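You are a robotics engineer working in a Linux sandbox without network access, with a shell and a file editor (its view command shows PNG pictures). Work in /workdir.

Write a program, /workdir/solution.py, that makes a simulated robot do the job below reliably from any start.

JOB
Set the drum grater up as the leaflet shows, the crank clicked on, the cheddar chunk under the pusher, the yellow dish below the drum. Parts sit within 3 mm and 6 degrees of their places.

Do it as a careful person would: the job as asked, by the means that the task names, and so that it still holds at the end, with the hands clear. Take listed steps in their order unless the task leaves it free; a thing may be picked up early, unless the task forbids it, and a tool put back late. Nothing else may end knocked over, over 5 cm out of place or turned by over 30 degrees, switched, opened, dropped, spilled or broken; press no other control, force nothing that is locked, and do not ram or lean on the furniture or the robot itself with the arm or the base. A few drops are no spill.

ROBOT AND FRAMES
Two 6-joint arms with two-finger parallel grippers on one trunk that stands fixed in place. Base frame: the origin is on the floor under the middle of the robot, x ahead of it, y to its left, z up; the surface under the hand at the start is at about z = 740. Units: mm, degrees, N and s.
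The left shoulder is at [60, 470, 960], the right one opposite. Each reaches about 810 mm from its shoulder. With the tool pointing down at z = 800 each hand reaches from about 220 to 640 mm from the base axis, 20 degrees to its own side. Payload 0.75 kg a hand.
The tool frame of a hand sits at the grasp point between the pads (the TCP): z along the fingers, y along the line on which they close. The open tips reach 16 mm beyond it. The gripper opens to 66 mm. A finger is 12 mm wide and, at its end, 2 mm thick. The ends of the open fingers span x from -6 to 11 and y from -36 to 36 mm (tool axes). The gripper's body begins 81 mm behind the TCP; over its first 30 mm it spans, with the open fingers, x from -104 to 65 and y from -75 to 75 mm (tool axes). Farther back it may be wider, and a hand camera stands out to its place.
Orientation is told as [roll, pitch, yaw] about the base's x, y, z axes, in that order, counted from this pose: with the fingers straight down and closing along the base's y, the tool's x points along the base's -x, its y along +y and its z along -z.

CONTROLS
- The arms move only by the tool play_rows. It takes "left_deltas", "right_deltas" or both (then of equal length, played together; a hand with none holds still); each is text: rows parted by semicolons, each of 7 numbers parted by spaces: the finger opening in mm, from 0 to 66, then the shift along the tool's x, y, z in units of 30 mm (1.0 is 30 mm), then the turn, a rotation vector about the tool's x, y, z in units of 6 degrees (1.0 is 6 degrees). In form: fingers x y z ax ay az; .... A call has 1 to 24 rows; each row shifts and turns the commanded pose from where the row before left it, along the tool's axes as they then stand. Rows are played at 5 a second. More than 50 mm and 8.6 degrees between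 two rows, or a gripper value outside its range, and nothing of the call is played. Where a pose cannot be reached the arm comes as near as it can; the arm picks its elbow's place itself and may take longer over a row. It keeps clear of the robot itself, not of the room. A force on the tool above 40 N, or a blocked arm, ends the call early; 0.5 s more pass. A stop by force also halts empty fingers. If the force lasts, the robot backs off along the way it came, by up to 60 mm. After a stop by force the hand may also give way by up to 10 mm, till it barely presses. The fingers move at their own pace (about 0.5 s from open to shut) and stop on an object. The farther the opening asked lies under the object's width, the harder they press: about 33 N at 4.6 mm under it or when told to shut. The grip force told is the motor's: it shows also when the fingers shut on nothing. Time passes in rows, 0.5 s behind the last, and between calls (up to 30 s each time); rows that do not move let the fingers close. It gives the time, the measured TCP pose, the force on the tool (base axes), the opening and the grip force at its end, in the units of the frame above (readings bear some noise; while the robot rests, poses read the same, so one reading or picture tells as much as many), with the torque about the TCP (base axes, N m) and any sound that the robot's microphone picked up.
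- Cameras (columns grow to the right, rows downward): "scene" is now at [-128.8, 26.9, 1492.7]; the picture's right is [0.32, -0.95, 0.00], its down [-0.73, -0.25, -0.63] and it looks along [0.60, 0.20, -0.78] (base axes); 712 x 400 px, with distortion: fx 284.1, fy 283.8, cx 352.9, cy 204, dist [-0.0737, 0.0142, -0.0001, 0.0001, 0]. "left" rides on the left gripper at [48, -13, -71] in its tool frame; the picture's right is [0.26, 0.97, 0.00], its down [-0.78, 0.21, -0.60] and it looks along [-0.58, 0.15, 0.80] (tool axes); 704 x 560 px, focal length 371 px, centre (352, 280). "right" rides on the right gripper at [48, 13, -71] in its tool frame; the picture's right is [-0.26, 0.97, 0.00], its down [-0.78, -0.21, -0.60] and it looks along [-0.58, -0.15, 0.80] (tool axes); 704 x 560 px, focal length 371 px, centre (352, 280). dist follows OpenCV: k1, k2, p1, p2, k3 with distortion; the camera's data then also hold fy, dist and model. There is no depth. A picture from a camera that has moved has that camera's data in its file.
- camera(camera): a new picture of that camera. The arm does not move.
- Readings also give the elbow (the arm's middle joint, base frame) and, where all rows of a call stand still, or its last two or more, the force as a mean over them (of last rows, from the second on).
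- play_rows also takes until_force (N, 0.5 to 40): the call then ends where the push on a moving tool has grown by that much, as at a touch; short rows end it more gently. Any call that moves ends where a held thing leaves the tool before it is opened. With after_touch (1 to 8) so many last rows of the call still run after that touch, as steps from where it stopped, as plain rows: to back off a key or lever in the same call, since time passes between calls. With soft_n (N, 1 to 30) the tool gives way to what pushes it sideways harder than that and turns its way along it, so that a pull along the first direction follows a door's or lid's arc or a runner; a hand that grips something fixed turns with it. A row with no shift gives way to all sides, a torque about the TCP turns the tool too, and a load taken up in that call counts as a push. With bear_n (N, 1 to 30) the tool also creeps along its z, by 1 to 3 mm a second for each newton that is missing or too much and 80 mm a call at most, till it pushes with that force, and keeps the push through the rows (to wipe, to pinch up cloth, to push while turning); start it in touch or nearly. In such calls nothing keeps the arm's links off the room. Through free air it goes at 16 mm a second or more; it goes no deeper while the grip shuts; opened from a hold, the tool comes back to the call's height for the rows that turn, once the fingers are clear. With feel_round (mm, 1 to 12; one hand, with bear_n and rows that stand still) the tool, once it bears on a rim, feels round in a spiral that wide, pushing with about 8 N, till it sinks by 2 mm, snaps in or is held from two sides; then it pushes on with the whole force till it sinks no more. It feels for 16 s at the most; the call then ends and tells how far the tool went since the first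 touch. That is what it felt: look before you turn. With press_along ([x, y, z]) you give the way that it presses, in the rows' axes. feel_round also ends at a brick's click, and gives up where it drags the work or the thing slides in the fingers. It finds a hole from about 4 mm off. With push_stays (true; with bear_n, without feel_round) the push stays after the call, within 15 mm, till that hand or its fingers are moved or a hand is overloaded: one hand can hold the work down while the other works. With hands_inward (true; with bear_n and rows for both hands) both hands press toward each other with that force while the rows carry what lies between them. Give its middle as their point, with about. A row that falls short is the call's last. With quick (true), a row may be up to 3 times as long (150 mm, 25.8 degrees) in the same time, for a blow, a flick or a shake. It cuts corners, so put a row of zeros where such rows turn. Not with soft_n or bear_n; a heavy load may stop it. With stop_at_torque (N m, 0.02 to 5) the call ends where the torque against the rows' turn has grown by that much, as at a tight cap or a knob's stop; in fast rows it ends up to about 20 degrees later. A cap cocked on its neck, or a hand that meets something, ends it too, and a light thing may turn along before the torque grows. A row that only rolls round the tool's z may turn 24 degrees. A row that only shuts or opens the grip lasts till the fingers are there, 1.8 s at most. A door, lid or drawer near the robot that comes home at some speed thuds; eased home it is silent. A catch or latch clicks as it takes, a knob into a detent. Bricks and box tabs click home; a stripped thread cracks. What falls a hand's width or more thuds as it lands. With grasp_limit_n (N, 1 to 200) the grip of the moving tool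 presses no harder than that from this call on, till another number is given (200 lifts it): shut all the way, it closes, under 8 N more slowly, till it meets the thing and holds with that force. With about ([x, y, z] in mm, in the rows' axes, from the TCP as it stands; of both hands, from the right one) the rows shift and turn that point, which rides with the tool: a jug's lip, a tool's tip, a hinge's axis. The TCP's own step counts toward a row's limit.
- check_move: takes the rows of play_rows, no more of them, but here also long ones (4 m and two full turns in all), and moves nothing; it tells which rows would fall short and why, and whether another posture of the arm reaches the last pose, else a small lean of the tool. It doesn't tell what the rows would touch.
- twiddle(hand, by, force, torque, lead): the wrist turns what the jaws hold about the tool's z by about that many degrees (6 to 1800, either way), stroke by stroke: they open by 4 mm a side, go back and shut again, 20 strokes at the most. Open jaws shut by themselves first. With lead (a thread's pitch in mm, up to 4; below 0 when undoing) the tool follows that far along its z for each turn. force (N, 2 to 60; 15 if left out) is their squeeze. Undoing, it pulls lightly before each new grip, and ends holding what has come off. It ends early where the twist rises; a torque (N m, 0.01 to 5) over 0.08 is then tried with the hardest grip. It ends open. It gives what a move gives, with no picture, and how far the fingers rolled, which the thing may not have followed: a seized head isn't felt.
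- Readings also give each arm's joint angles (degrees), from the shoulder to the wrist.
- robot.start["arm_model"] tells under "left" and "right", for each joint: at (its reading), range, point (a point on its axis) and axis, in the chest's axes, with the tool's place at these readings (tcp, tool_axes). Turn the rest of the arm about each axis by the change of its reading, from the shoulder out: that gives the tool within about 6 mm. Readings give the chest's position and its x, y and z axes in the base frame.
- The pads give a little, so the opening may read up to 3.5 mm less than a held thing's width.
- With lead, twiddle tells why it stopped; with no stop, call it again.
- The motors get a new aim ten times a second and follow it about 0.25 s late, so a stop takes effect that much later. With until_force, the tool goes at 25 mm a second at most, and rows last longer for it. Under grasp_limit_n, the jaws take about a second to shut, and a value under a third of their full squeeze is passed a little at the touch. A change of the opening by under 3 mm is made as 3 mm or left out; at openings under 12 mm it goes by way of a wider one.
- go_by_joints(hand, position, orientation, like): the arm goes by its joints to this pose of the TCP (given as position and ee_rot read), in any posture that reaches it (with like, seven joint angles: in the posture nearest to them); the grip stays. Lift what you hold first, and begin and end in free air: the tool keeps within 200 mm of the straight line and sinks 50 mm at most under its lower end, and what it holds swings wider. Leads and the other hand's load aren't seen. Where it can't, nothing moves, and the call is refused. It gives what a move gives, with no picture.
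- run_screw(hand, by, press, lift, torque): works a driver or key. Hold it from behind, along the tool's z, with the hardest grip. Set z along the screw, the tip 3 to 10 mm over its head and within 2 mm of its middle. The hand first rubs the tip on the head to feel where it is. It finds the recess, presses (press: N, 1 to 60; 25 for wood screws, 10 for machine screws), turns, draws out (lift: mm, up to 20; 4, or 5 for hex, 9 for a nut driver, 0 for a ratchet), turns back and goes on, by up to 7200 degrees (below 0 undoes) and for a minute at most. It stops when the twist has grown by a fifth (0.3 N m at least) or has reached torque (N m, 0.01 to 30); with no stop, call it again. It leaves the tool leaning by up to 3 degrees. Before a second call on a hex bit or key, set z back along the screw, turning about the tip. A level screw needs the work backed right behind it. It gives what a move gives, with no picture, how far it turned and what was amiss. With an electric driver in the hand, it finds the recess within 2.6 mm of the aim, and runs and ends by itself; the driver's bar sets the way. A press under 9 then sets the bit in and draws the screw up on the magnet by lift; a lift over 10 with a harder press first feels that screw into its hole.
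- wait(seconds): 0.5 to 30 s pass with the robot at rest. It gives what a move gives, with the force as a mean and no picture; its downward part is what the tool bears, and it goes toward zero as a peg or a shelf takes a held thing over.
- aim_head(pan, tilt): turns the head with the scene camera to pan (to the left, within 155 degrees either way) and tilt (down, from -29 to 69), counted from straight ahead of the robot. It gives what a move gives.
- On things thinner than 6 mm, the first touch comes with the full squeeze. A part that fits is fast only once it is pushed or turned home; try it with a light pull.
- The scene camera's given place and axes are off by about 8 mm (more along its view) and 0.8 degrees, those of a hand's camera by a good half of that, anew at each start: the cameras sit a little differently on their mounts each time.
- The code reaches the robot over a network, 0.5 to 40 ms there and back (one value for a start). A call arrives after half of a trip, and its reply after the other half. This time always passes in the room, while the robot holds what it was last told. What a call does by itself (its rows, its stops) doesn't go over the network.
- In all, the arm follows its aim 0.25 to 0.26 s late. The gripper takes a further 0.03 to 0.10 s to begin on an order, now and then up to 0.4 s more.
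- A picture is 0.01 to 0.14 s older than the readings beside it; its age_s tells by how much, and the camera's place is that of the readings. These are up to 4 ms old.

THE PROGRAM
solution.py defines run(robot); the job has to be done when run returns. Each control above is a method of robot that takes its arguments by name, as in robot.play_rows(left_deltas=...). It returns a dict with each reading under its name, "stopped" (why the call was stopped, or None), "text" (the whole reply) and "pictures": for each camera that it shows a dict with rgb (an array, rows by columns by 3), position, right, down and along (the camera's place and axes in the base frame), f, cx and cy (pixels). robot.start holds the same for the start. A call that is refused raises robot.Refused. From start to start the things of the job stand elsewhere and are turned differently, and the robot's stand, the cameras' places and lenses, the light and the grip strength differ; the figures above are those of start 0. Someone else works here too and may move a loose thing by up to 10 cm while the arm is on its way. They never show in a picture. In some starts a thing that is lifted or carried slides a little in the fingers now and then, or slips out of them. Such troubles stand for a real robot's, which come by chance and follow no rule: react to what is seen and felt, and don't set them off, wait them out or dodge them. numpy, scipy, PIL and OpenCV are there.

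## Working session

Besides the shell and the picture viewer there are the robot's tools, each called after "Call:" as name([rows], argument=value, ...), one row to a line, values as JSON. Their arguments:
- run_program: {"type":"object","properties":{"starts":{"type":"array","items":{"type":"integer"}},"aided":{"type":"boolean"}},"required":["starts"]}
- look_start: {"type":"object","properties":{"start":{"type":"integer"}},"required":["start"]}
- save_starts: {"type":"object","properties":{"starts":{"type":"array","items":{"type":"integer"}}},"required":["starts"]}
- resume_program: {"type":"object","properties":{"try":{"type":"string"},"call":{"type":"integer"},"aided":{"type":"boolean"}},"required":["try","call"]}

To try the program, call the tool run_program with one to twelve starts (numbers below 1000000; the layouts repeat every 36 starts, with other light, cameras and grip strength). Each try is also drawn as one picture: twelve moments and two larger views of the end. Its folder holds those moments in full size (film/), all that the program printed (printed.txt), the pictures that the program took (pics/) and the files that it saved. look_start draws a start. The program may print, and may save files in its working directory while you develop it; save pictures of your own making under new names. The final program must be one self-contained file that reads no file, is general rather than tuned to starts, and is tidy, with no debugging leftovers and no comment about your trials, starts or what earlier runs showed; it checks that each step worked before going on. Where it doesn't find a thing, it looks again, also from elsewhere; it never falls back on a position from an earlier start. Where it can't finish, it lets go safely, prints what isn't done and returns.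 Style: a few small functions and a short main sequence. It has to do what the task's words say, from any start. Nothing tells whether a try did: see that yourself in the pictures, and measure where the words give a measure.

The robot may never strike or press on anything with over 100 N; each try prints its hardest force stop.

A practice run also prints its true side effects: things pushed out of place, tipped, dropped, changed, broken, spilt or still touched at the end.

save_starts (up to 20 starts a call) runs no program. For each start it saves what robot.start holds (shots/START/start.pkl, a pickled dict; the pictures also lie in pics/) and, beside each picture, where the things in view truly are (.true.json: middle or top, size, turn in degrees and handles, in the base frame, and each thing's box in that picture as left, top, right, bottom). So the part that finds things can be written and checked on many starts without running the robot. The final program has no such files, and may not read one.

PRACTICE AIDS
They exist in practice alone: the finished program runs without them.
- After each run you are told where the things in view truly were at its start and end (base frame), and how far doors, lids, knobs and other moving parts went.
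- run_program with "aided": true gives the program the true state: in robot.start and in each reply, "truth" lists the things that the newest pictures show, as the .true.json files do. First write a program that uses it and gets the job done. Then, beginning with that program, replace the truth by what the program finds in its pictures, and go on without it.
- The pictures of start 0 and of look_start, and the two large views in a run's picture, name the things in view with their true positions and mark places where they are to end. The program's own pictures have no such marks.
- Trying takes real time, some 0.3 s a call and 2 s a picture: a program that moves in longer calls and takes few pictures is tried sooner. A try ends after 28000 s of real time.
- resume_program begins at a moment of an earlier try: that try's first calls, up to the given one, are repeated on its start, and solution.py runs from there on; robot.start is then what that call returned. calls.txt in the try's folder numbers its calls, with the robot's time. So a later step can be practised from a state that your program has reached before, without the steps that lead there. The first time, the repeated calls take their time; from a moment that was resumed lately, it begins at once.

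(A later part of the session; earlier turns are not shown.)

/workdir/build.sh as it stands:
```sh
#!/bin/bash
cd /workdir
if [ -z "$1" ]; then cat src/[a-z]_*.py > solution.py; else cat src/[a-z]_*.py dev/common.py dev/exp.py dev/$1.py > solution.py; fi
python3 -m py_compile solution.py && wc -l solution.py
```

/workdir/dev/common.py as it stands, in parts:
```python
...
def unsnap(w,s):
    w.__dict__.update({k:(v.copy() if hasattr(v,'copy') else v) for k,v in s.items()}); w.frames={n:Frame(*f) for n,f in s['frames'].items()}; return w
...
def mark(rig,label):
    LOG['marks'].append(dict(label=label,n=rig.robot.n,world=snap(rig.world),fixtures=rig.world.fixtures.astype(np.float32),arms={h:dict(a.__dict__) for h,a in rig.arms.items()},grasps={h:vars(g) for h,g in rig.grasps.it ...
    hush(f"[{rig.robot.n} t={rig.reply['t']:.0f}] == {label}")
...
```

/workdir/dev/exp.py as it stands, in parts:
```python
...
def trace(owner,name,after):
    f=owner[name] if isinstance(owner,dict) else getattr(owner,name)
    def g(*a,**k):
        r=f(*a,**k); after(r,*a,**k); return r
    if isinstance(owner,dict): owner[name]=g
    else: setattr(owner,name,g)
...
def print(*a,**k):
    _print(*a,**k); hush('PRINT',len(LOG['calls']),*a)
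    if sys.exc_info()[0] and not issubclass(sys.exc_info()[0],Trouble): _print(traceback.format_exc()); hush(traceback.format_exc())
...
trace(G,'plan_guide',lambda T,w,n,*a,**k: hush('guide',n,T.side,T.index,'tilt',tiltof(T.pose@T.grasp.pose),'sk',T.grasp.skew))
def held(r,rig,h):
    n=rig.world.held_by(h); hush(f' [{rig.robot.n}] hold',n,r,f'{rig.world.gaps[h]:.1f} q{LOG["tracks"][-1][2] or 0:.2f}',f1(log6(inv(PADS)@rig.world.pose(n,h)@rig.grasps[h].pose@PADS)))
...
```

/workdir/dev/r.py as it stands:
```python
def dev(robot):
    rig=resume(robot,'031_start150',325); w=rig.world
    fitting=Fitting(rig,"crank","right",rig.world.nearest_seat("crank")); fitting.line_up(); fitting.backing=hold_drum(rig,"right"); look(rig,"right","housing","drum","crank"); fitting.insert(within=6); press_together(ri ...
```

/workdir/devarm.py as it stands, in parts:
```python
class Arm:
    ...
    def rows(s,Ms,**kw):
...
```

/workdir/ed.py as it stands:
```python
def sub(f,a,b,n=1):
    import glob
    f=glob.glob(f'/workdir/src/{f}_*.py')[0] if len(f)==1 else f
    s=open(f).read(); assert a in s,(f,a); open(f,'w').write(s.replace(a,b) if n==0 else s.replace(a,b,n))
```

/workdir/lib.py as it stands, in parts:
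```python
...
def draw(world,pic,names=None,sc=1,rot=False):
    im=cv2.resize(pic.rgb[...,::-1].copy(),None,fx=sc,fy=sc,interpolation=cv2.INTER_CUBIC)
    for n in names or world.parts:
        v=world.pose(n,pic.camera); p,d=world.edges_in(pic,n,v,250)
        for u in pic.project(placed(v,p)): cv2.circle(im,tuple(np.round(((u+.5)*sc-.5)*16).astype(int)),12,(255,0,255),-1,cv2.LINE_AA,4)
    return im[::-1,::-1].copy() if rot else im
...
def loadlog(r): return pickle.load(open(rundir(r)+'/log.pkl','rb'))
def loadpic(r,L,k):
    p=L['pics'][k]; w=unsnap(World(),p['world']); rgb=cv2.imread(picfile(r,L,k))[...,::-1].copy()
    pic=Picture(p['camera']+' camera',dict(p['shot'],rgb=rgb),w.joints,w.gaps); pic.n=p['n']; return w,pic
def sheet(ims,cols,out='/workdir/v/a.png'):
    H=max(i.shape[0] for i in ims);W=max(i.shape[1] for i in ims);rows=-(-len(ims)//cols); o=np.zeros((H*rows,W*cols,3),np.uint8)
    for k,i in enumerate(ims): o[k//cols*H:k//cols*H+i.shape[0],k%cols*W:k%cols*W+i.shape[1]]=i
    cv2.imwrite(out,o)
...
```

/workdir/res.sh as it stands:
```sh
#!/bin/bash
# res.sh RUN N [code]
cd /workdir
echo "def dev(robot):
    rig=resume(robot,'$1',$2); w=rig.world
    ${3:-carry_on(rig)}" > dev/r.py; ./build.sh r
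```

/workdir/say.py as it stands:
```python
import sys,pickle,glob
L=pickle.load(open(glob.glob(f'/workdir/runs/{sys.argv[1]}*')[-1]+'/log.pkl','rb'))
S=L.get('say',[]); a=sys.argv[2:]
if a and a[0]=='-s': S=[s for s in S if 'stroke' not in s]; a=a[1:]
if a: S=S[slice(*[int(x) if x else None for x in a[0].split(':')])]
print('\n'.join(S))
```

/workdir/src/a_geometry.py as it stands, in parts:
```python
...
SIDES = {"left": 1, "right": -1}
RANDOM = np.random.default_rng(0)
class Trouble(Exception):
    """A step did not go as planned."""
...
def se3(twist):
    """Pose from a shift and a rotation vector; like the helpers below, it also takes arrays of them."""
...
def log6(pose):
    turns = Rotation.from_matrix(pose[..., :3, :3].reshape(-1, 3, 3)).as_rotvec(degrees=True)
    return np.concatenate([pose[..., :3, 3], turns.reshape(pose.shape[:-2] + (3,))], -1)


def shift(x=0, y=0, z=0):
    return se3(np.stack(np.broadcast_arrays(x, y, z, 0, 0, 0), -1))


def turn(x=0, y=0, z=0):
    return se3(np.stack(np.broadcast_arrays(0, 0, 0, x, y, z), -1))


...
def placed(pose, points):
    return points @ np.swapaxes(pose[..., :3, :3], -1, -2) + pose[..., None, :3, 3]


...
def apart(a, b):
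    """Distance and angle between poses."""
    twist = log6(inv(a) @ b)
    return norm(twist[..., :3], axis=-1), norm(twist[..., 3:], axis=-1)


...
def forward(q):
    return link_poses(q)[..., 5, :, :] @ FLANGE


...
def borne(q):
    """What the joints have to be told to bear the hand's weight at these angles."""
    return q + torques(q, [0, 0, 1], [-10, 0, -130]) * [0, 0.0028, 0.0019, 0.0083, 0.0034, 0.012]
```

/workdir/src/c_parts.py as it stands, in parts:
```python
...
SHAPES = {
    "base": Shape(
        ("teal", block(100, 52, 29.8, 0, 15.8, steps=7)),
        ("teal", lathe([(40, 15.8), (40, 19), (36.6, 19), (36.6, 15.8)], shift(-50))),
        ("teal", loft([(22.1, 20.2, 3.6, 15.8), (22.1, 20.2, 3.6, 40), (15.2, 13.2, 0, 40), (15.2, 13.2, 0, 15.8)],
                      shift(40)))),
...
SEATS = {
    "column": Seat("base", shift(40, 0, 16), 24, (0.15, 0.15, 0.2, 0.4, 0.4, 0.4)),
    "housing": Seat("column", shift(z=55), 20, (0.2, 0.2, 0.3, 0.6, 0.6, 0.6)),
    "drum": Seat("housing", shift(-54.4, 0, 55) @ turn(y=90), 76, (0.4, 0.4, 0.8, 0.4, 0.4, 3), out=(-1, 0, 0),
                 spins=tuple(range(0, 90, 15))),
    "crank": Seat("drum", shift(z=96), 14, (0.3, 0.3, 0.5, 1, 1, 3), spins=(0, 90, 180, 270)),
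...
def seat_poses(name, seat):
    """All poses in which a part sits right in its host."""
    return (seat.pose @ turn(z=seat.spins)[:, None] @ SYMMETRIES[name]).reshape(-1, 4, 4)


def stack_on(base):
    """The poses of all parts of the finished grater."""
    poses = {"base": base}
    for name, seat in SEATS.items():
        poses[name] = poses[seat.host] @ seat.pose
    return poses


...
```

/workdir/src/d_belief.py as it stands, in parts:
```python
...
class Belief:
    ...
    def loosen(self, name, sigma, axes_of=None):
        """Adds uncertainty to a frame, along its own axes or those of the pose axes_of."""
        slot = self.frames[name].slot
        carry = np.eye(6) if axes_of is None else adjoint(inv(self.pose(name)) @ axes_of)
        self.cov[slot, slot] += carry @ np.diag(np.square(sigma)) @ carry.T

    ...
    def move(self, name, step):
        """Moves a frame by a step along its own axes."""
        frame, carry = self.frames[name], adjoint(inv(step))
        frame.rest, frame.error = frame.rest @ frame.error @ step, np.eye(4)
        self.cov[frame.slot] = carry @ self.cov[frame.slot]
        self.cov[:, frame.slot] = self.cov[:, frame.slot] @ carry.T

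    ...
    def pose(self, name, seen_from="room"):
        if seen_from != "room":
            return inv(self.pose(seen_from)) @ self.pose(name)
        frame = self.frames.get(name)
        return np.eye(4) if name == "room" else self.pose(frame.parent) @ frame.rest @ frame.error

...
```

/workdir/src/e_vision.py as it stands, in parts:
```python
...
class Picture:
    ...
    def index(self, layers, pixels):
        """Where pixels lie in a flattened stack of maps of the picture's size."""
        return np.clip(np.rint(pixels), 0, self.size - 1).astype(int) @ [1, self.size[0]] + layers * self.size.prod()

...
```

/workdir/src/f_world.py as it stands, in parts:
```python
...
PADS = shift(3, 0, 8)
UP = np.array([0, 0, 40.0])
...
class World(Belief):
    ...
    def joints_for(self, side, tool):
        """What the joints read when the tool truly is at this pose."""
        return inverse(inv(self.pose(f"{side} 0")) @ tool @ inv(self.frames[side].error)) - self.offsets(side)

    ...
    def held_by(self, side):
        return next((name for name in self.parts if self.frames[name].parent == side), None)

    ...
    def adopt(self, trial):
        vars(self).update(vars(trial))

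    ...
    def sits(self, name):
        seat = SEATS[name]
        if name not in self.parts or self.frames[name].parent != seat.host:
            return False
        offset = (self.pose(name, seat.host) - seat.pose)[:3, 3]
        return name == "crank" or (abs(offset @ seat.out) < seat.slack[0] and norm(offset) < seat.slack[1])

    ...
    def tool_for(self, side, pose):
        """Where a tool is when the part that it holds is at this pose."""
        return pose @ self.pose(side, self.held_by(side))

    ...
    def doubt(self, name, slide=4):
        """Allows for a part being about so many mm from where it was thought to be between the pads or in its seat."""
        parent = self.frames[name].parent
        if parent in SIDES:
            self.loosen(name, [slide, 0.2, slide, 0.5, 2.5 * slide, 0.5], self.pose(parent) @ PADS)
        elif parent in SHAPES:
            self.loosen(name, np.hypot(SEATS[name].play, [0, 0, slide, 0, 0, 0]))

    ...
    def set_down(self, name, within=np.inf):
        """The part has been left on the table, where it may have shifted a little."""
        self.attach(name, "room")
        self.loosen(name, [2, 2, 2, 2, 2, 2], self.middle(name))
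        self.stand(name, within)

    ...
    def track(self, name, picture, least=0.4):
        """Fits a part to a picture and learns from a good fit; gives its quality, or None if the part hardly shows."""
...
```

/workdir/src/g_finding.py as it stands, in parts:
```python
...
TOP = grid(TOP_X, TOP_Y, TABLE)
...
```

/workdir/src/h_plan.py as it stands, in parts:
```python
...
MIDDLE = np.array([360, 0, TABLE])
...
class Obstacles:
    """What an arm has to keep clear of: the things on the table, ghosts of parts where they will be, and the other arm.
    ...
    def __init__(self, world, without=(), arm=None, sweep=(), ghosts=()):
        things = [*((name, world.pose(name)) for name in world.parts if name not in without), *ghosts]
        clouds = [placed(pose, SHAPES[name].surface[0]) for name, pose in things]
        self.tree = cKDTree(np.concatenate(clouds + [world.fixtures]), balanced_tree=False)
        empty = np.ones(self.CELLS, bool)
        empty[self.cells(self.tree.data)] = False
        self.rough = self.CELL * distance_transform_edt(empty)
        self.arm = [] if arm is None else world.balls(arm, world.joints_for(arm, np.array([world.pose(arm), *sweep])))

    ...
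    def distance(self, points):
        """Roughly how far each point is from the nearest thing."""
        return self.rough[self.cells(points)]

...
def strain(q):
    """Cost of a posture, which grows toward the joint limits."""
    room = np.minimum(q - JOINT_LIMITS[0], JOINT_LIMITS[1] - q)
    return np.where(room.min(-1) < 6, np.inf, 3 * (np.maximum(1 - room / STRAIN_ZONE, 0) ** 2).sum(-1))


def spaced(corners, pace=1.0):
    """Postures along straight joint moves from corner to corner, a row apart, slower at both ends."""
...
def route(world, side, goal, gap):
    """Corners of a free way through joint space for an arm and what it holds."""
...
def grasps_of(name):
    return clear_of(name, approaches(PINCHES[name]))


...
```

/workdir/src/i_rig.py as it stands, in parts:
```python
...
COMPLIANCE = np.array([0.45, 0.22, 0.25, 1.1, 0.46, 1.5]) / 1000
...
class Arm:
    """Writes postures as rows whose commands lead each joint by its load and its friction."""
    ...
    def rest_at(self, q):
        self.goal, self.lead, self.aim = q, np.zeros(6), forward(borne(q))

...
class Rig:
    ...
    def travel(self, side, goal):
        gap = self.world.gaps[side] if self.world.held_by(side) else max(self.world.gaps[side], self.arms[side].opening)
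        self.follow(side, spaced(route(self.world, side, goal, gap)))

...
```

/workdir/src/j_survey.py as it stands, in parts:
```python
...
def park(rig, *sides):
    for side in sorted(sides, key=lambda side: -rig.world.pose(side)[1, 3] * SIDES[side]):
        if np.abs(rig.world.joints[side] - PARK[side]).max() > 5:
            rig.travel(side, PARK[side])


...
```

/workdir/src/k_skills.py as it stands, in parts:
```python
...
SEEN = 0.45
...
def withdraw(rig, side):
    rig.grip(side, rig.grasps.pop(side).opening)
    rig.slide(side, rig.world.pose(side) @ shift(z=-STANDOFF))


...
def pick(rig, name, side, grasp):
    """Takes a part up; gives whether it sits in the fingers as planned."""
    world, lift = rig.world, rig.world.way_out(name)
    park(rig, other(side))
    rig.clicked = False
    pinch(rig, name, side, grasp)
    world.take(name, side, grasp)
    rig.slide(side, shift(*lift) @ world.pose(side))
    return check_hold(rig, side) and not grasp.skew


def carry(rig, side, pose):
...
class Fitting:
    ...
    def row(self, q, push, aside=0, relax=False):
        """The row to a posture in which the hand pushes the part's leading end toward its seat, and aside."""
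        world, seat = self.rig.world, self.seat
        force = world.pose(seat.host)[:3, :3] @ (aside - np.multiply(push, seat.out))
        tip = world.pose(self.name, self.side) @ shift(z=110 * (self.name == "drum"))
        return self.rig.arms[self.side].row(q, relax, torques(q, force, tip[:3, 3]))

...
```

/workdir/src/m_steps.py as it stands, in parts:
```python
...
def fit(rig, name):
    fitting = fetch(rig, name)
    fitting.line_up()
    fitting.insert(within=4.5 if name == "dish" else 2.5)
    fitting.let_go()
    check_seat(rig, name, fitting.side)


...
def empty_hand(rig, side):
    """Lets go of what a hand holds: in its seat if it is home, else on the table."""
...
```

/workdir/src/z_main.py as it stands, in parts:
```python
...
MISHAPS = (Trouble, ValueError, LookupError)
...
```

```bash
cd /workdir && cat > t.py <<'EOF'
from lib import *
r='035_start163'; L=loadlog(r); ns=[p['n'] for p in L['pics']]
w,pic=loadpic(r,L,ns.index(216)); res=[]
print('knob axis in pads',(inv(PADS)@w.pose('crank','right')@shift(68.2,0,34)).round(2))
for a in range(-60,61,10):
  for rep in range(2):
    t=deepcopy(w); t.move('crank',shift(68.2)@turn(z=a)@shift(-68.2)); t.loosen('crank',[4,.5,4,3,8,3],t.pose('right')@PADS); q=t.track('crank',pic)
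    res.append((q or 0,t))
    print(a,round(float(q or 0),2),log6(inv(PADS)@t.pose('crank','right')@inv(w.pose('crank','right'))@PADS).round(1))
t=max(res,key=lambda e:e[0])[1]
print('in knob frame',log6(shift(-68.2,0,-34)@inv(w.pose('crank','right'))@t.pose('crank','right')@shift(68.2,0,34)).round(1))
w2,p2=loadpic(r,L,ns.index(213))
sheet([draw(w2,p2,['crank']),draw(t,pic,['crank'])],2)
EOF
OMP_NUM_THREADS=1 python3 t.py
```

```text
knob axis in pads [[ 0.01 -0.71  0.71 -1.15]
 [-1.   -0.    0.01  0.03]
 [-0.   -0.71 -0.71  1.46]
 [ 0.    0.    0.    1.  ]]
-60 0.5 [  0.5  -0.1  -1.9 -43.7  -5.1  41.8]
-60 0.45 [  0.4  -0.   -1.8 -43.1  -4.5  41.2]
-50 0.42 [  0.5   0.   -1.5 -35.8  -2.3  34.6]
-50 0.44 [  0.7   0.1  -1.6 -35.9  -2.   34.6]
-40 0.41 [  0.7   0.   -1.4 -27.3   1.1  28.9]
-40 0.41 [  0.6  -0.1  -1.2 -27.2   0.7  29.3]
-30 0.49 [  0.9   0.1  -1.5 -20.7   0.3  22. ]
-30 0.49 [  0.7   0.   -1.1 -20.7  -0.2  21.8]
-20 0.52 [  0.6   0.   -1.1 -13.5   1.1  14.8]
-20 0.51 [  0.7   0.   -1.2 -13.3   1.2  14.7]
-10 0.42 [ 0.9  0.  -1.1 -5.9  1.1  7.9]
-10 0.41 [ 1.   0.  -1.3 -5.8  1.2  7.9]
0 0.34 [ 0.  0. -0.  0.  0. -0.]
0 0.34 [ 0.  0. -0.  0.  0. -0.]
10 0.34 [-0.   0.  -0.   7.1  0.1 -7.1]
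10 0.34 [-0.   0.  -0.   7.1  0.1 -7.1]
20 0.38 [ -0.    0.1  -0.   14.1   0.2 -14.2]
20 0.38 [ -0.    0.1  -0.   14.1   0.2 -14.2]
30 0.36 [  0.    0.1   0.   21.2   0.3 -21.3]
30 0.35 [  0.    0.1   0.   21.2   0.3 -21.3]
40 0.33 [  0.    0.1   0.   28.2   0.3 -28.4]
40 0.32 [  0.    0.1   0.   28.2   0.3 -28.4]
50 0.26 [  0.    0.2   0.   35.3   0.4 -35.5]
50 0.3 [  0.    0.2   0.   35.3   0.4 -35.5]
60 0.26 [  0.    0.2   0.   42.3   0.5 -42.5]
60 0.27 [  0.    0.2   0.   42.3   0.5 -42.5]
in knob frame [ -0.1   0.3   1.2  -1.3  -0.8 -20.1]
```

View /workdir/v/a.png

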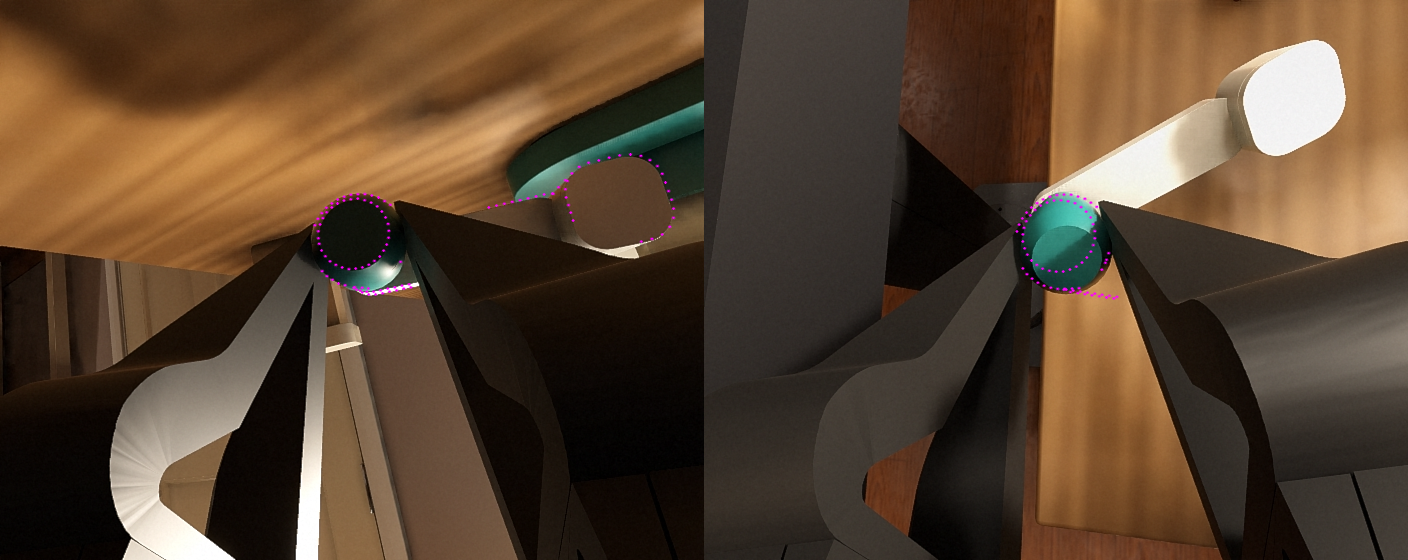

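```bash
cd /workdir && cat > t.py <<'EOF'
from lib import *
r='035_start163'; L=loadlog(r); ns=[p['n'] for p in L['pics']]
for n in (216,219):
  w,pic=loadpic(r,L,ns.index(n)); res=[]
  for a in range(-60,61,15):
    t=deepcopy(w); P=t.pose('right','crank')@PADS; t.move('crank',P@turn(y=a)@inv(P)); t.doubt('crank',4); t0=time.time(); q=t.track('crank',pic)
    res.append((q or 0,t))
    print(n,a,round(float(q or 0),2),log6(inv(PADS)@t.pose('crank','right')@inv(w.pose('crank','right'))@PADS).round(1),round(time.time()-t0,2))
  t=max(res,key=lambda e:e[0])[1]
sheet([draw(t,pic,['crank'])],1)
EOF
OMP_NUM_THREADS=1 python3 t.py
cat > t2.py <<'EOF'
from lib import *
r='035_start144'; L=loadlog(r); ns=[p['n'] for p in L['pics']]
w,pic=loadpic(r,L,ns.index(335)); m=[m for m in L['marks'] if m['n']==322][0]; w.fixtures=m['fixtures'].astype(float)
seat=SEATS['chute']
for P in seat_poses('chute',seat):
    goal=w.joints_for('left',w.tool_for('left',w.pose('housing')@shift(*seat.entry)@P))
    try: c=route(w,'left',goal,w.gaps['left'])
    except Trouble as e: print(e); continue
    path=spaced(c); arm=Arm(w.joints['left']); rows=np.array([list(map(float,arm.row(q).split())) for q in path])
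    print(c.round()); print(np.c_[norm(rows[:,1:4],axis=1)*30,norm(rows[:,4:],axis=1)*6].round(1).T); print(np.diff(path,axis=0).round(1)[11:17])
EOF
OMP_NUM_THREADS=1 python3 t2.py
```

```text
216 -60 0.16 [ -0.   0.  -0.   0. -60.  -0.] 0.11
216 -45 0.24 [  0.   0.  -0.   0. -45.  -0.] 0.03
216 -30 0.24 [  0.   0.  -0.   0. -30.  -0.] 0.03
216 -15 0.34 [  0.   0.   0.   0. -15.   0.] 0.04
216 0 0.34 [-0.  0. -0.  0. -0. -0.] 0.04
216 15 0.32 [-0.  0.  0.  0. 15. -0.] 0.04
216 30 0.37 [ 0.  0. -0. -0. 30.  0.] 0.06
216 45 0.37 [-0.  0.  0. -0. 45.  0.] 0.06
216 60 0.24 [-0.  0.  0. -0. 60. -0.] 0.06
219 -60 0.34 [  0.   0.  -0.  -0. -60.   0.] 0.08
219 -45 0.3 [  0.   0.  -0.  -0. -45.   0.] 0.03
219 -30 0.21 [  0.   0.  -0.  -0. -30.   0.] 0.03
219 -15 0.35 [  0.  -0.   0.  -0. -15.   0.] 0.03
219 0 0.38 [ 0.  0.  0. -0.  0.  0.] 0.04
219 15 0.35 [ 0.  0. -0. -0. 15.  0.] 0.04
219 30 0.38 [ 0.  0.  0. -0. 30.  0.] 0.06
219 45 0.26 [ 0.  0.  0. -0. 45.  0.] 0.05
219 60 0.27 [ 0.  0.  0. -0. 60.  0.] 0.05
[[ -40.   47.   83.  -72.   62.  121.]
 [ -45.   53.   32.  -11.  117.   -3.]
 [ -51.   68.   12.   53.  145. -118.]]
[[5.6 7.7 6.8 6.2 5.9 5.9 6.2 6.2 6.7 6.9 7.3 7.6 7.8 8.  8.3 8.3 8.6 8.5 8.7 8.6 8.7 7.2 6.  5.8 5.6 5.5 5.3 5.1 5.  4.8 4.6 4.5 4.3 4.2 4.1 3.9 3.8 3.7 3.6 3.5 3.4 3.4 3.3 3.2 3.2 3.2 3.1 3.1 3.1
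  3.1 3.1 1.6]
 [2.9 4.6 4.8 5.  5.2 5.4 5.6 5.4 5.5 5.5 5.5 5.5 5.5 5.5 5.5 5.5 5.6 5.5 5.6 5.5 5.5 5.6 5.5 5.5 5.5 5.5 5.5 5.5 5.5 5.5 5.5 5.5 5.5 5.5 5.5 5.5 5.5 5.5 5.5 5.5 5.5 5.5 5.5 5.5 5.5 5.5 5.5 5.5 5.5
  5.5 5.5 2.7]]
[[-0.2  0.3 -2.3  2.7  2.4 -5.5]
 [-0.2  0.3 -2.2  2.6  2.4 -5.4]
 [-0.2  0.3 -2.2  2.6  2.3 -5.2]
 [-0.2  0.3 -2.1  2.5  2.2 -5.1]
 [-0.2  0.3 -2.1  2.5  2.2 -5. ]
 [-0.2  0.2 -2.   2.4  2.1 -4.8]]
[[-40.  47.  83. -72.  62. 121.]
 [-40.  40.  83. -68.  65. 114.]
 [-31.  38.  50. -51.  58.  65.]
 [-31.  38.  60. -58.  52.  76.]]
[[19.7 23.9 24.9 27.5 24.4 24.4 24.3 24.3 24.3 24.2 24.2 24.2 24.1 24.1 50.5 24.2 12.1]
 [ 0.6  0.1  0.3  3.3  3.2  3.2  3.3  3.3  3.4  3.4  3.4  3.5  3.5  3.5  2.4  0.1  0.1]]
[[ 0.8 -0.2 -2.8  1.5 -0.6 -4.2]
 [ 0.8 -0.2 -2.8  1.5 -0.6 -4.2]
 [-0.   0.4  4.  -2.5 -2.4  4.4]
 [-0.   0.4  3.9 -2.5 -2.4  4.3]
 [-0.   0.2  1.9 -1.2 -1.2  2.1]]
```

```bash
cd /workdir && cat > t.py <<'EOF'
from lib import *
r='035_start163'; L=loadlog(r); ns=[p['n'] for p in L['pics']]
ims=[]
for n in (216,219):
  w,pic=loadpic(r,L,ns.index(n)); res=[]
  for k in range(300):
    t=deepcopy(w); P=t.pose('right','crank')@PADS; tw=RANDOM.normal(0,1,6)*[5,0,5,15,20,15]; t.move('crank',P@se3(tw)@inv(P)); t.loosen('crank',[4,1,4,6,8,6],t.pose('right')@PADS); q=t.track('crank',pic)
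    res.append((q or 0,t,tw))
  res.sort(key=lambda e:-e[0])
  for q,t,tw in res[:6]: print(n,round(float(q),2),log6(inv(PADS)@t.pose('crank','right')@inv(w.pose('crank','right'))@PADS).round(1),tw.round())
  ims.append(draw(res[0][1],pic,['crank']))
sheet(ims,2)
EOF
OMP_NUM_THREADS=1 python3 t.py
```

```text
216 0.97 [ -0.3   0.2   0.1  10.   33.8 -11. ] [ -2.  -0. -12.   7.  43.  -5.]
216 0.97 [ -0.6   0.2   0.9   9.6  33.9 -11.2] [ 3. -0.  3. -5. 34.  2.]
216 0.97 [ -0.6   0.2   0.8   9.6  33.9 -11.3] [ 2. -0. -4.  0. 22. -7.]
216 0.96 [ -0.7   0.1   0.8   9.6  34.  -11.3] [-3. -0. -0.  6. 40. -4.]
216 0.96 [ -0.5   0.2   0.6   9.7  33.9 -11.1] [ 1.  0. -4. -2. 40.  0.]
216 0.96 [ -0.6   0.2   0.8   9.6  33.9 -11.2] [-1.  0.  4.  2. 20. -0.]
219 0.95 [ -0.6   0.1   0.8   9.5  33.9 -11.3] [  6.  -0.   3.   4.  22. -15.]
219 0.95 [ -0.5   0.1   0.7   9.5  33.8 -11.3] [  6.  -0.   2.   8.  18. -13.]
219 0.95 [ -0.8   0.2   1.    9.4  34.1 -11.4] [ -6.   0.  -6.   6.  53. -23.]
219 0.95 [ -0.3   0.2   0.3   9.8  33.8 -11.1] [ 5. -0. -4. 23. 29. -3.]
219 0.95 [ -0.8   0.1   1.1   9.4  34.  -11.4] [  0.  -0.  -5.   3.  12. -14.]
219 0.94 [ -0.6   0.1   0.7   9.5  34.  -11.2] [ 3.  0. -3.  1. 44. -9.]
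```

View /workdir/v/a.png

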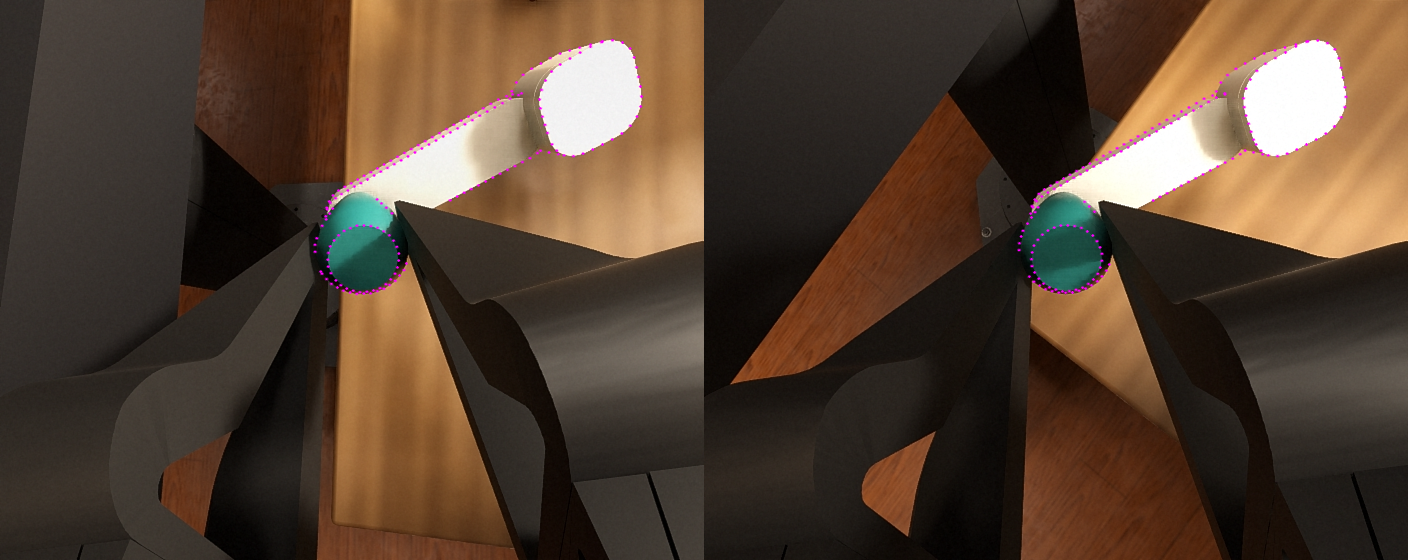

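```bash
cd /workdir && cat > /tmp/t3.py <<'EOF'
from ed import sub
sub('i','''        aim = forward(borne(q) + friction * self.lead + COMPLIANCE * load)
        step = log6(inv(self.aim) @ aim) / [30, 30, 30, 6, 6, 6]
        self.goal, self.aim = q, aim
        return " ".join(f"{value:.5f}" for value in (self.opening, *step))''',
'''        step = log6(inv(self.aim) @ forward(borne(q) + friction * self.lead + COMPLIANCE * load))
        step /= max(norm(step[:3]) / 48, norm(step[3:]) / 8.3, 1)
        self.goal, self.aim = q, self.aim @ se3(step)
        return " ".join(f"{value:.5f}" for value in (self.opening, *step / [30, 30, 30, 6, 6, 6]))''')
sub('k','''def check_hold(rig, side):
''','''def refit_held(world, name, picture):
    """The quality of a held part's best fit near where it was, and a copy of the world with it there."""
    fits = []
    for slide in (1, 4, 8, 8):
        trial = deepcopy(world)
        trial.doubt(name, slide)
        quality = trial.track(name, picture)
        if quality is None and not fits:
            return 1, trial
        if not fits or (quality or 0) > fits[-1][0] + 0.08:
            fits.append((quality, trial))
        if fits[-1][0] > 0.82:
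            break
    return fits[-1]


def search_held(world, name, picture):
    """The same for a part that may have swung far round between the pads."""
    pads, fits = world.pose(world.frames[name].parent) @ PADS, []
    local = world.pose("room", name) @ pads
    for twist in RANDOM.normal(0, [5, 0, 5, 10, 25, 10], (150, 6)):
        trial = deepcopy(world)
        trial.move(name, local @ se3(twist) @ inv(local))
        trial.loosen(name, [4, 1, 4, 6, 8, 6], pads)
        fits.append((trial.track(name, picture) or 0, trial))
    return max(fits, key=lambda fit: fit[0])


def check_hold(rig, side):
''')
sub('k','''    best, least = None, SEEN
    for slide in (1, 4, 8, 8):
        trial = deepcopy(world)
        trial.doubt(name, slide)
        quality = trial.track(name, picture)
        if quality is None and slide == 1:
            return True
        if (quality or 0) > least:
            best, least = trial, quality + 0.08
        if least > 0.9:
            break
    if best is None:
        raise Trouble(f"cannot see how the {name} sits in the fingers")
    world.adopt(best)
''','''    quality, best = refit_held(world, name, picture)
    if quality < 0.6 and (found := search_held(world, name, picture))[0] > max(0.7, quality + 0.2):
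        quality, best = found
    if quality < SEEN:
        raise Trouble(f"cannot see how the {name} sits in the fingers")
    world.adopt(best)
''')
sub('k','''def set_aside(rig, name, ghosts):''','''def lay_down(rig, side):
    """For a hold that allows no better: lowers the part, fingers down, onto a free place and lets it go."""
    world, name, spots = rig.world, rig.world.held_by(side), TOP[::5]
    depth = max(placed(world.pose(name, side), SHAPES[name].corners)[:, 2].max(), 19)
    room = np.minimum(Obstacles(world, [name]).distance(spots + UP / 2), world.margins[::5]).clip(0, 120)
    tools = turn(z=np.arange(0, 360, 45)) @ shift(z=depth) @ turn(y=180)
    tools = shift(*spots.T) @ tools[:, None]
    costs = strain(world.joints_for(side, tools)) + norm(spots - MIDDLE, axis=1) / 110 - room / 12
    tool = tools.reshape(-1, 4, 4)[costs.argmin()]
    rig.travel(side, world.joints_for(side, shift(*UP) @ tool))
    rig.slide(side, tool, 3, free=False)
    world.set_down(name)
    withdraw(rig, side)


def set_aside(rig, name, ghosts):''')
sub('k','''    tools = turn(z=np.arange(0, 360, 45)) @ shift(z=depth) @ turn(y=180)
    tools = shift(*spots.T) @ tools[:, None]
''','''    tools = shift(*spots.T) @ turn(z=np.arange(0, 360, 45))[:, None] @ shift(z=depth) @ turn(y=180)
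''')
sub('m','def empty_hand(rig, side):','def empty_hand(rig, side, upright):')
sub('m','''    """Lets go of what a hand holds: in its seat if it is home, else on the table."""''',
'''    """Lets go of what a hand holds: in its seat if it is home, else on the table, in a proper rest or as it comes."""''')
sub('m','def empty_hand(rig, side, upright):','def empty_hand(rig, side, proper):')
sub('m','''    set_aside(rig, name, stack_on(world.pose("base")).items())


def empty_hands(rig):
    for side in sorted(rig.grasps, key=lambda side: rig.world.held_by(side) != "drum"):
        empty_hand(rig, side)
        park(rig, side)
''','''    return set_aside(rig, name, stack_on(world.pose("base")).items()) if proper else lay_down(rig, side)


def empty_hands(rig):
    for side in sorted(rig.grasps, key=lambda side: rig.world.held_by(side) != "drum"):
        for proper in (True, True, True, False, False):
            with suppress(Trouble):
                if side in rig.grasps:
                    empty_hand(rig, side, proper)
        if side in rig.grasps:
            raise Trouble(f"the {side} hand cannot let go")
        park(rig, side)
''')
sub('m','''            if rig.grasps:
                empty_hands(rig)
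            elif not world.sits(name):''','''            if rig.grasps:
                raise
            if not world.sits(name):''')
sub('z','''    for side in SIDES:
        with suppress(*MISHAPS):
            if side in rig.grasps:
                empty_hand(rig, side)
            park(rig, side)
''','''    with suppress(*MISHAPS):
        empty_hands(rig)
    for side in SIDES:
        with suppress(*MISHAPS):
            park(rig, side)
''')
EOF
PYTHONPATH=. python3 /tmp/t3.py && ./build.sh && python3 lint.py
cat > t.py <<'EOF'
from lib import *
# every check_hold picture with low quality in recent runs: what does search_held give?
import collections
for r in sorted(glob.glob('runs/03[1345]_*')):
    L=loadlog(r); ns=[p['n'] for p in L['pics']]
    holds=[(int(s.split(']')[0].split('[')[1]),s.split()[2]) for s in L.get('say',[]) if '] hold ' in s]
    qs=[]
    for n,name in holds:
        if n not in ns: continue
        k=ns.index(n); q=[q for kk,nm,q,_ in L['tracks'] if kk==k and nm==name]
        if q and q[0] is not None: qs.append((max(x or 0 for x in q),n,name))
    print(r[5:],len(holds),[(round(float(q),2),n,nm) for q,n,nm in qs if q<.66])
EOF
OMP_NUM_THREADS=1 python3 t.py
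```

```text
2325 solution.py
long route 26
unused run 2320
lines 2326 >120: 0 >128: []
comments: [" mean and spread of a picture's tones, counted from those of the table", 'p < self.seat.depth - 2 and attempt:  # on the square shaft, but askew']
031_start149 32 []
031_start150 64 [(0.64, 36, 'pusher')]
031_start151 32 [(0.51, 265, 'cheddar')]
031_start152 35 []
031_start155 42 []
031_start157 32 []
033_start154 30 []
033_start158 31 []
033_start160 41 [(0.65, 57, 'column'), (0.61, 59, 'column'), (0.6, 74, 'column')]
033_start161 36 []
033_start164 34 [(0.66, 433, 'dish')]
033_start172 42 []
034_start147 36 []
034_start148 38 [(0.58, 497, 'dish')]
034_start153 36 [(0.49, 581, 'crank'), (0.56, 583, 'crank')]
034_start159 32 []
034_start171 37 []
034_start177 35 []
034_start179 32 []
035_start144 36 [(0.66, 144, 'drum')]
035_start145 31 [(0.63, 111, 'drum')]
035_start146 38 []
035_start156 31 []
035_start162 30 []
035_start163 16 []
```

```bash
cd /workdir && cat > t.py <<'EOF'
from lib import *
ims=[]
for r,n,name in [('035_start163',216,'crank'),('031_start150',36,'pusher'),('031_start151',265,'cheddar'),('033_start160',74,'column'),('034_start148',497,'dish'),('034_start153',581,'crank'),('034_start153',583,'crank'),('035_start145',111,'drum')]:
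    L=loadlog(r); ns=[p['n'] for p in L['pics']]; w,pic=loadpic(r,L,ns.index(n)); side=w.frames[name].parent
    d=lambda t: log6(inv(PADS)@t.pose(name,side)@inv(w.pose(name,side))@PADS).round(1)
    q,t=refit_held(w,name,pic); t0=time.time(); q2,t2=search_held(w,name,pic)
    print(r,n,name,round(float(q),2),d(t),'|',round(float(q2),2),d(t2),round(time.time()-t0))
    if q2>max(.7,q+.2) or q<.6: ims.append(cv2.resize(draw(t2,pic,[name]),None,fx=.7,fy=.7))
sheet(ims,3)
EOF
OMP_NUM_THREADS=1 python3 t.py
```

```text
035_start163 216 crank 0.33 [ 0.  0. -0.  0. -0. -0.] | 0.97 [ -0.8   0.1   1.    9.5  34.1 -11.4] 7
031_start150 36 pusher 0.64 [ 0.1  0.1 -0.2 -0.3 -0.  -0. ] | 0.67 [-0.   0.5 -0.2 -0.1  0.  -0.2] 8
031_start151 265 cheddar 0.63 [-21.7   0.2  27.1  -0.3   4.4   0.7] | 0.79 [-12.7  -1.    5.4 -25.9  -7.9  -0. ] 7
033_start160 74 column 0.6 [-0.1  0.   0.2  0.   0.  -0.1] | 0.7 [ 0.   0.1 -0.2  0.1 -0.5 -0.6] 10
034_start148 497 dish 0.53 [-0.1 -0.   0.4  0.3 -0.9 -0.4] | 1.0 [-6.4 -0.8  5.6 16.1  0.2  8.6] 4
034_start153 581 crank 0.49 [ 0.1 -0.   0.1 -0.2 -0.1 -0.3] | 0.56 [  6.9   3.2 -10.5   4.3  12.9   4.8] 6
034_start153 583 crank 0.55 [ 0.1 -0.  -0.1 -0.2  0.1 -0.2] | 0.78 [ 0.8  0.9 -4.4  9.7 21.4  8.6] 6
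035_start145 111 drum 0.62 [-0.2  0.   0.7  0.2  0.3 -0. ] | 0.65 [-0.1  0.1  0.9  1.4  0.4 -2.2] 9
```

View /workdir/v/a.png

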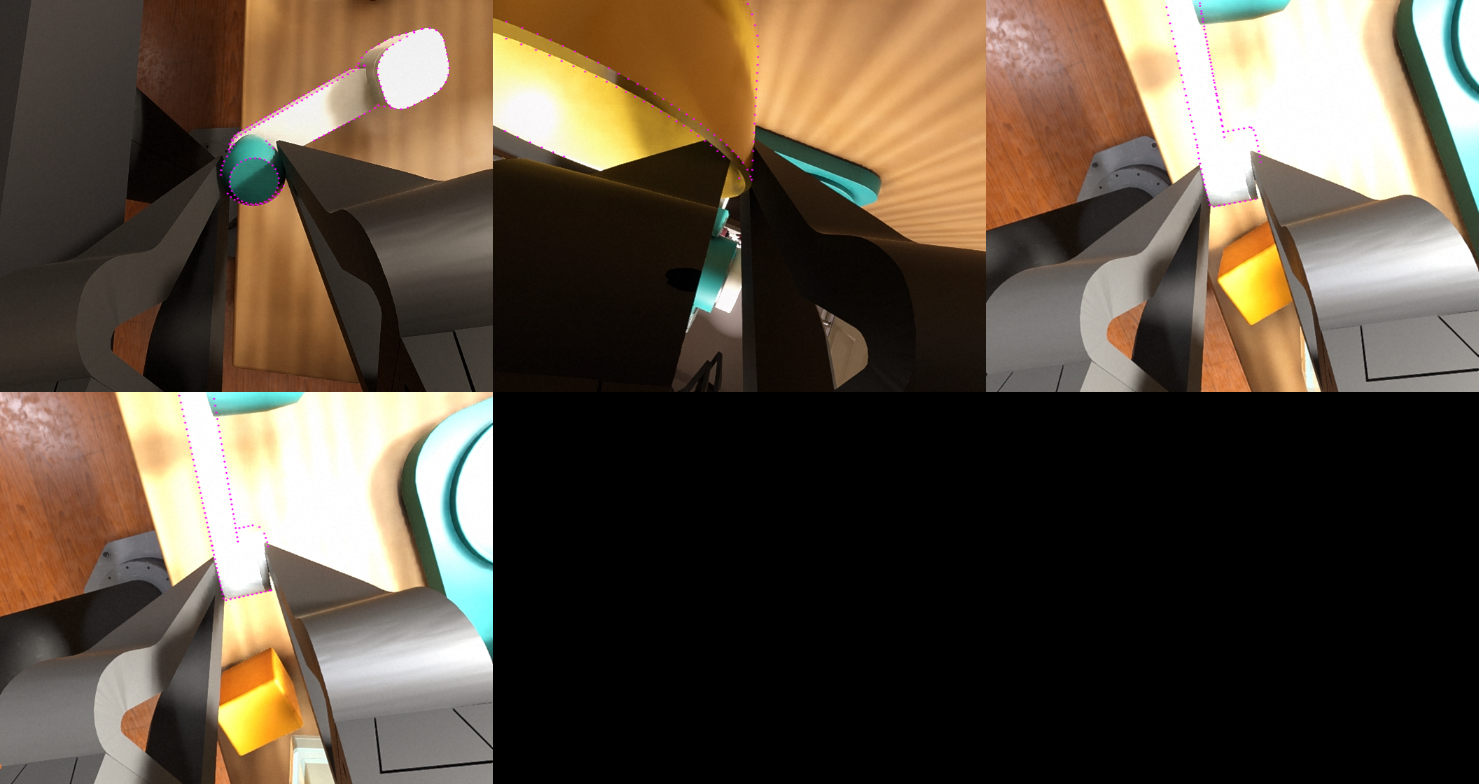

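```bash
cd /workdir && cat > /tmp/t4.py <<'EOF'
from ed import sub
sub('k','''def check_hold(rig, side):
    """Finds out how a part now sits in the fingers; gives whether that is still much as before."""''',
'''def check_hold(rig, side, may_swing=False):
    """Finds out how a part now sits in the fingers; gives whether that is still much as before."""''')
sub('k','''    if quality < 0.6 and (found := search_held(world, name, picture))[0] > max(0.7, quality + 0.2):
        quality, best = found
''','''    if quality < SEEN and may_swing and (found := search_held(world, name, picture))[0] > 0.75:
        quality, best = found
''')
sub('k','return check_hold(rig, side) and not grasp.skew','return check_hold(rig, side, may_swing=True) and not grasp.skew')
sub('k','''    return check_hold(rig, side)

''','''    return check_hold(rig, side, may_swing=True)

''')
sub('dev/exp.py','def held(r,rig,h):','def held(r,rig,h,**k):')
open('dev/exp.py','a').write('''trace(G,'lay_down',lambda r,rig,*a: mark(rig,'laid'))
def at_pic(rig,run,n,side,name):
    import glob
    L=pickle.load(open(glob.glob(f'/workdir/runs/{run}*')[-1]+'/log.pkl','rb')); p=[p for p in L['pics'] if p['n']==n][0]
    unsnap(rig.world,p['world']); rig.robot.n=n-1; w=rig.world; g=grasps_of(name)
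    rig.grasps={side:g[apart(w.pose(side,name),g.pose)[0].argmin()]}
    for h in SIDES: rig.arms[h].rest_at(w.joints[h])
    rig.arms[side].opening=0; rig.robot.n=n-1
''')
EOF
PYTHONPATH=. python3 /tmp/t4.py && grep -n "check_hold" src/*.py && ./res.sh 035_start163 201 "at_pic(rig,'035_start163',216,'right','crank'); empty_hand(rig,'right',False); park(rig,'right'); survey(rig); print(rig.world.pose('crank').round(1))"
```

```text
src/k_skills.py:97:def check_hold(rig, side, may_swing=False):
src/k_skills.py:121:    return check_hold(rig, side, may_swing=True) and not grasp.skew
src/k_skills.py:129:    return check_hold(rig, side, may_swing=True)
src/k_skills.py:256:        check_hold(rig, self.side)
src/m_steps.py:122:        check_hold(rig, side)
2432 solution.py
```

Call:
resume_program(try="035_start163", call=215)

```text
start 163: the program ran to its end; ended at 546 s after 29 calls; force stops 0; side effects: none; picture: runs/036_start163/film.png
truly, at the start (base frame, mm): grater base middle [485.0, 70.0, 760.0], turned -90.0 degrees; grater column middle [388.0, 212.0, 777.0], turned -51.0 degrees; grater housing middle [559.0, 231.0, 790.0], turned 6.0 degrees; shredding drum middle [292.0, -43.0, 795.0], turned -18.0 degrees; cheddar chunk middle [322.0, 47.0, 761.0], turned -56.0 degrees; feed chute middle [348.0, 129.0, 770.0], turned 93.0 degrees; food pusher middle [433.0, -150.0, 773.0], turned -112.0 degrees; yellow dish middle [304.0, 267.0, 761.0], turned 177.0 degrees; grater crank middle [531.0, -100.0, 752.0], turned 135.0 degrees; cinnamon tin middle [435.0, 420.0, 748.0], turned 0.0 degrees
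truly, at the end (base frame, mm): grater base middle [485.0, 70.0, 760.0], turned -90.0 degrees; grater column middle [485.0, 30.0, 793.0], turned 90.0 degrees; grater housing middle [485.0, 30.0, 861.0], turned -90.0 degrees; shredding drum middle [485.0, 30.0, 865.0], turned -1.0 degrees; cheddar chunk middle [322.0, 47.0, 761.0], turned -56.0 degrees; feed chute middle [348.0, 129.0, 770.0], turned 93.0 degrees; food pusher middle [433.0, -150.0, 773.0], turned -112.0 degrees; yellow dish middle [304.0, 267.0, 761.0], turned 177.0 degrees; grater crank middle [331.0, -36.0, 763.0], turned -78.0 degrees; cinnamon tin middle [435.0, 420.0, 748.0], turned 0.0 degrees; yellow mailer right inner wall middle [391.0, 527.0, 741.0], turned to 0.0 degrees (shut 90.0, open 0.0); yellow mailer right wall top middle [391.0, 559.0, 741.0], turned to 0.0 degrees (shut 90.0, open 0.0); yellow mailer right outer wall middle [391.0, 592.0, 741.0], turned to -0.0 degrees (shut 90.0, open 0.0); yellow mailer right back ear middle [473.0, 601.0, 741.0], turned to 0.0 degrees (shut 90.0, open 0.0); yellow mailer right front ear middle [308.0, 601.0, 741.0], turned to -0.0 degrees (shut 90.0, open 0.0); yellow mailer right lid wing middle [556.0, 611.0, 741.0], turned to 0.0 degrees (shut 90.0, open 0.0)
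truly, parts that move: yellow mailer right inner wall turns from 90 (shut) to 0 (open) degrees: 0 at the start, 0 to 0 on the way, 0 at the end; yellow mailer right wall top turns from 90 (shut) to 0 (open) degrees: 0 at the start, 0 to 0 on the way, 0 at the end; yellow mailer right outer wall turns from 90 (shut) to 0 (open) degrees: -0 at the start, -0 to -0 on the way, -0 at the end; yellow mailer right back ear turns from 90 (shut) to 0 (open) degrees: 0 at the start, 0 to 0 on the way, 0 at the end; yellow mailer right front ear turns from 90 (shut) to 0 (open) degrees: -0 at the start, -0 to -0 on the way, -0 at the end; yellow mailer right lid wing turns from 90 (shut) to 0 (open) degrees: 0 at the start, 0 to 0 on the way, 0 at the end
[[  0.2   1.    0.  329.7]
 [ -1.    0.2  -0.   -4.9]
 [ -0.   -0.    1.  740. ]
 [  0.    0.    0.    1. ]]
```

```bash
cd /workdir && ./res.sh 035_start163 201 "at_pic(rig,'035_start163',216,'right','crank'); set_up_grater(rig) or give_up(rig)"
```

```text
2432 solution.py
```

Call:
resume_program(try="035_start163", call=215)

```text
start 163: the program ran to its end; ended at 1086 s after 285 calls; force stops 0; side effects: none; picture: runs/037_start163/film.png
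truly, at the start (base frame, mm): grater base middle [485.0, 70.0, 760.0], turned -90.0 degrees; grater column middle [388.0, 212.0, 777.0], turned -51.0 degrees; grater housing middle [559.0, 231.0, 790.0], turned 6.0 degrees; shredding drum middle [292.0, -43.0, 795.0], turned -18.0 degrees; cheddar chunk middle [322.0, 47.0, 761.0], turned -56.0 degrees; feed chute middle [348.0, 129.0, 770.0], turned 93.0 degrees; food pusher middle [433.0, -150.0, 773.0], turned -112.0 degrees; yellow dish middle [304.0, 267.0, 761.0], turned 177.0 degrees; grater crank middle [531.0, -100.0, 752.0], turned 135.0 degrees; cinnamon tin middle [435.0, 420.0, 748.0], turned 0.0 degrees
truly, at the end (base frame, mm): grater base middle [485.0, 70.0, 760.0], turned -90.0 degrees; grater column middle [485.0, 30.0, 793.0], turned 90.0 degrees; grater housing middle [485.0, 30.0, 861.0], turned -89.0 degrees; shredding drum middle [486.0, 29.0, 865.0], turned -177.0 degrees; cheddar chunk middle [486.0, 30.0, 914.0], turned -89.0 degrees; feed chute middle [485.0, 30.0, 930.0], turned 91.0 degrees; food pusher middle [486.0, 30.0, 968.0], turned -89.0 degrees; yellow dish middle [486.0, 120.0, 777.0], turned -94.0 degrees; grater crank middle [486.0, -34.0, 831.0], turned 22.0 degrees; cinnamon tin middle [435.0, 420.0, 748.0], turned 0.0 degrees; yellow mailer right inner wall middle [391.0, 527.0, 741.0], turned to 0.0 degrees (shut 90.0, open 0.0); yellow mailer right wall top middle [391.0, 559.0, 741.0], turned to 0.0 degrees (shut 90.0, open 0.0); yellow mailer right outer wall middle [391.0, 592.0, 741.0], turned to -0.0 degrees (shut 90.0, open 0.0); yellow mailer right back ear middle [473.0, 601.0, 741.0], turned to 0.0 degrees (shut 90.0, open 0.0); yellow mailer right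 front ear middle [308.0, 601.0, 741.0], turned to -0.0 degrees (shut 90.0, open 0.0); yellow mailer right lid wing middle [556.0, 611.0, 741.0], turned to 0.0 degrees (shut 90.0, open 0.0)
truly, parts that move: yellow mailer right inner wall turns from 90 (shut) to 0 (open) degrees: 0 at the start, 0 to 0 on the way, 0 at the end; yellow mailer right wall top turns from 90 (shut) to 0 (open) degrees: 0 at the start, 0 to 0 on the way, 0 at the end; yellow mailer right outer wall turns from 90 (shut) to 0 (open) degrees: -0 at the start, -0 to -0 on the way, -0 at the end; yellow mailer right back ear turns from 90 (shut) to 0 (open) degrees: 0 at the start, 0 to 0 on the way, 0 at the end; yellow mailer right front ear turns from 90 (shut) to 0 (open) degrees: -0 at the start, -0 to -0 on the way, -0 at the end; yellow mailer right lid wing turns from 90 (shut) to 0 (open) degrees: 0 at the start, 0 to 0 on the way, 0 at the end
```

```bash
cd /workdir && python3 say.py 037_start163 -s | grep -v ^parts | cut -c1-140 | head -14; ./build.sh main
```

```text
plan crank right 74 tilt 44 44 w 22.0 sk 0 at 68.3 8.0 39.4 to [ 323. -136.  740.]
 [218] hold crank False 20.5 q0.38 -1.6 0.3 2.5 86.6 -14.0 147.6
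 [219] hold crank True 20.5 q0.94 -1.7 0.2 2.6 86.7 -13.9 147.5
plan crank right 2 tilt 45 14 w 22.0 sk 0 at 69.4 4.6 44.2 to [ 267. -174.  740.]
 [222] hold crank True 20.5 q0.96 -1.8 0.2 2.7 86.8 -13.9 147.5
[227 t=486] == down
[251 t=559] == survey
  turn drum lead 98
plan crank right 1 tilt 29 60 w 24.2 sk 0 at 6.6 0.0 17.4 to [491. -15. 865.]
 [262] hold crank True 22.9 q0.95 -0.7 -0.0 -1.1 0.4 1.4 -0.2
 [265] hold crank False 22.9 q0.96 3.9 0.1 0.9 0.2 4.0 -0.5
plan crank right 1 tilt 61 64 w 24.2 sk 0 at 10.1 -0.1 17.0 to [491. -15. 865.]
 [267] hold crank True 22.9 q0.97 4.0 0.1 0.8 0.2 4.4 -0.5
[267 t=589] == fetched crank
2430 solution.py
```

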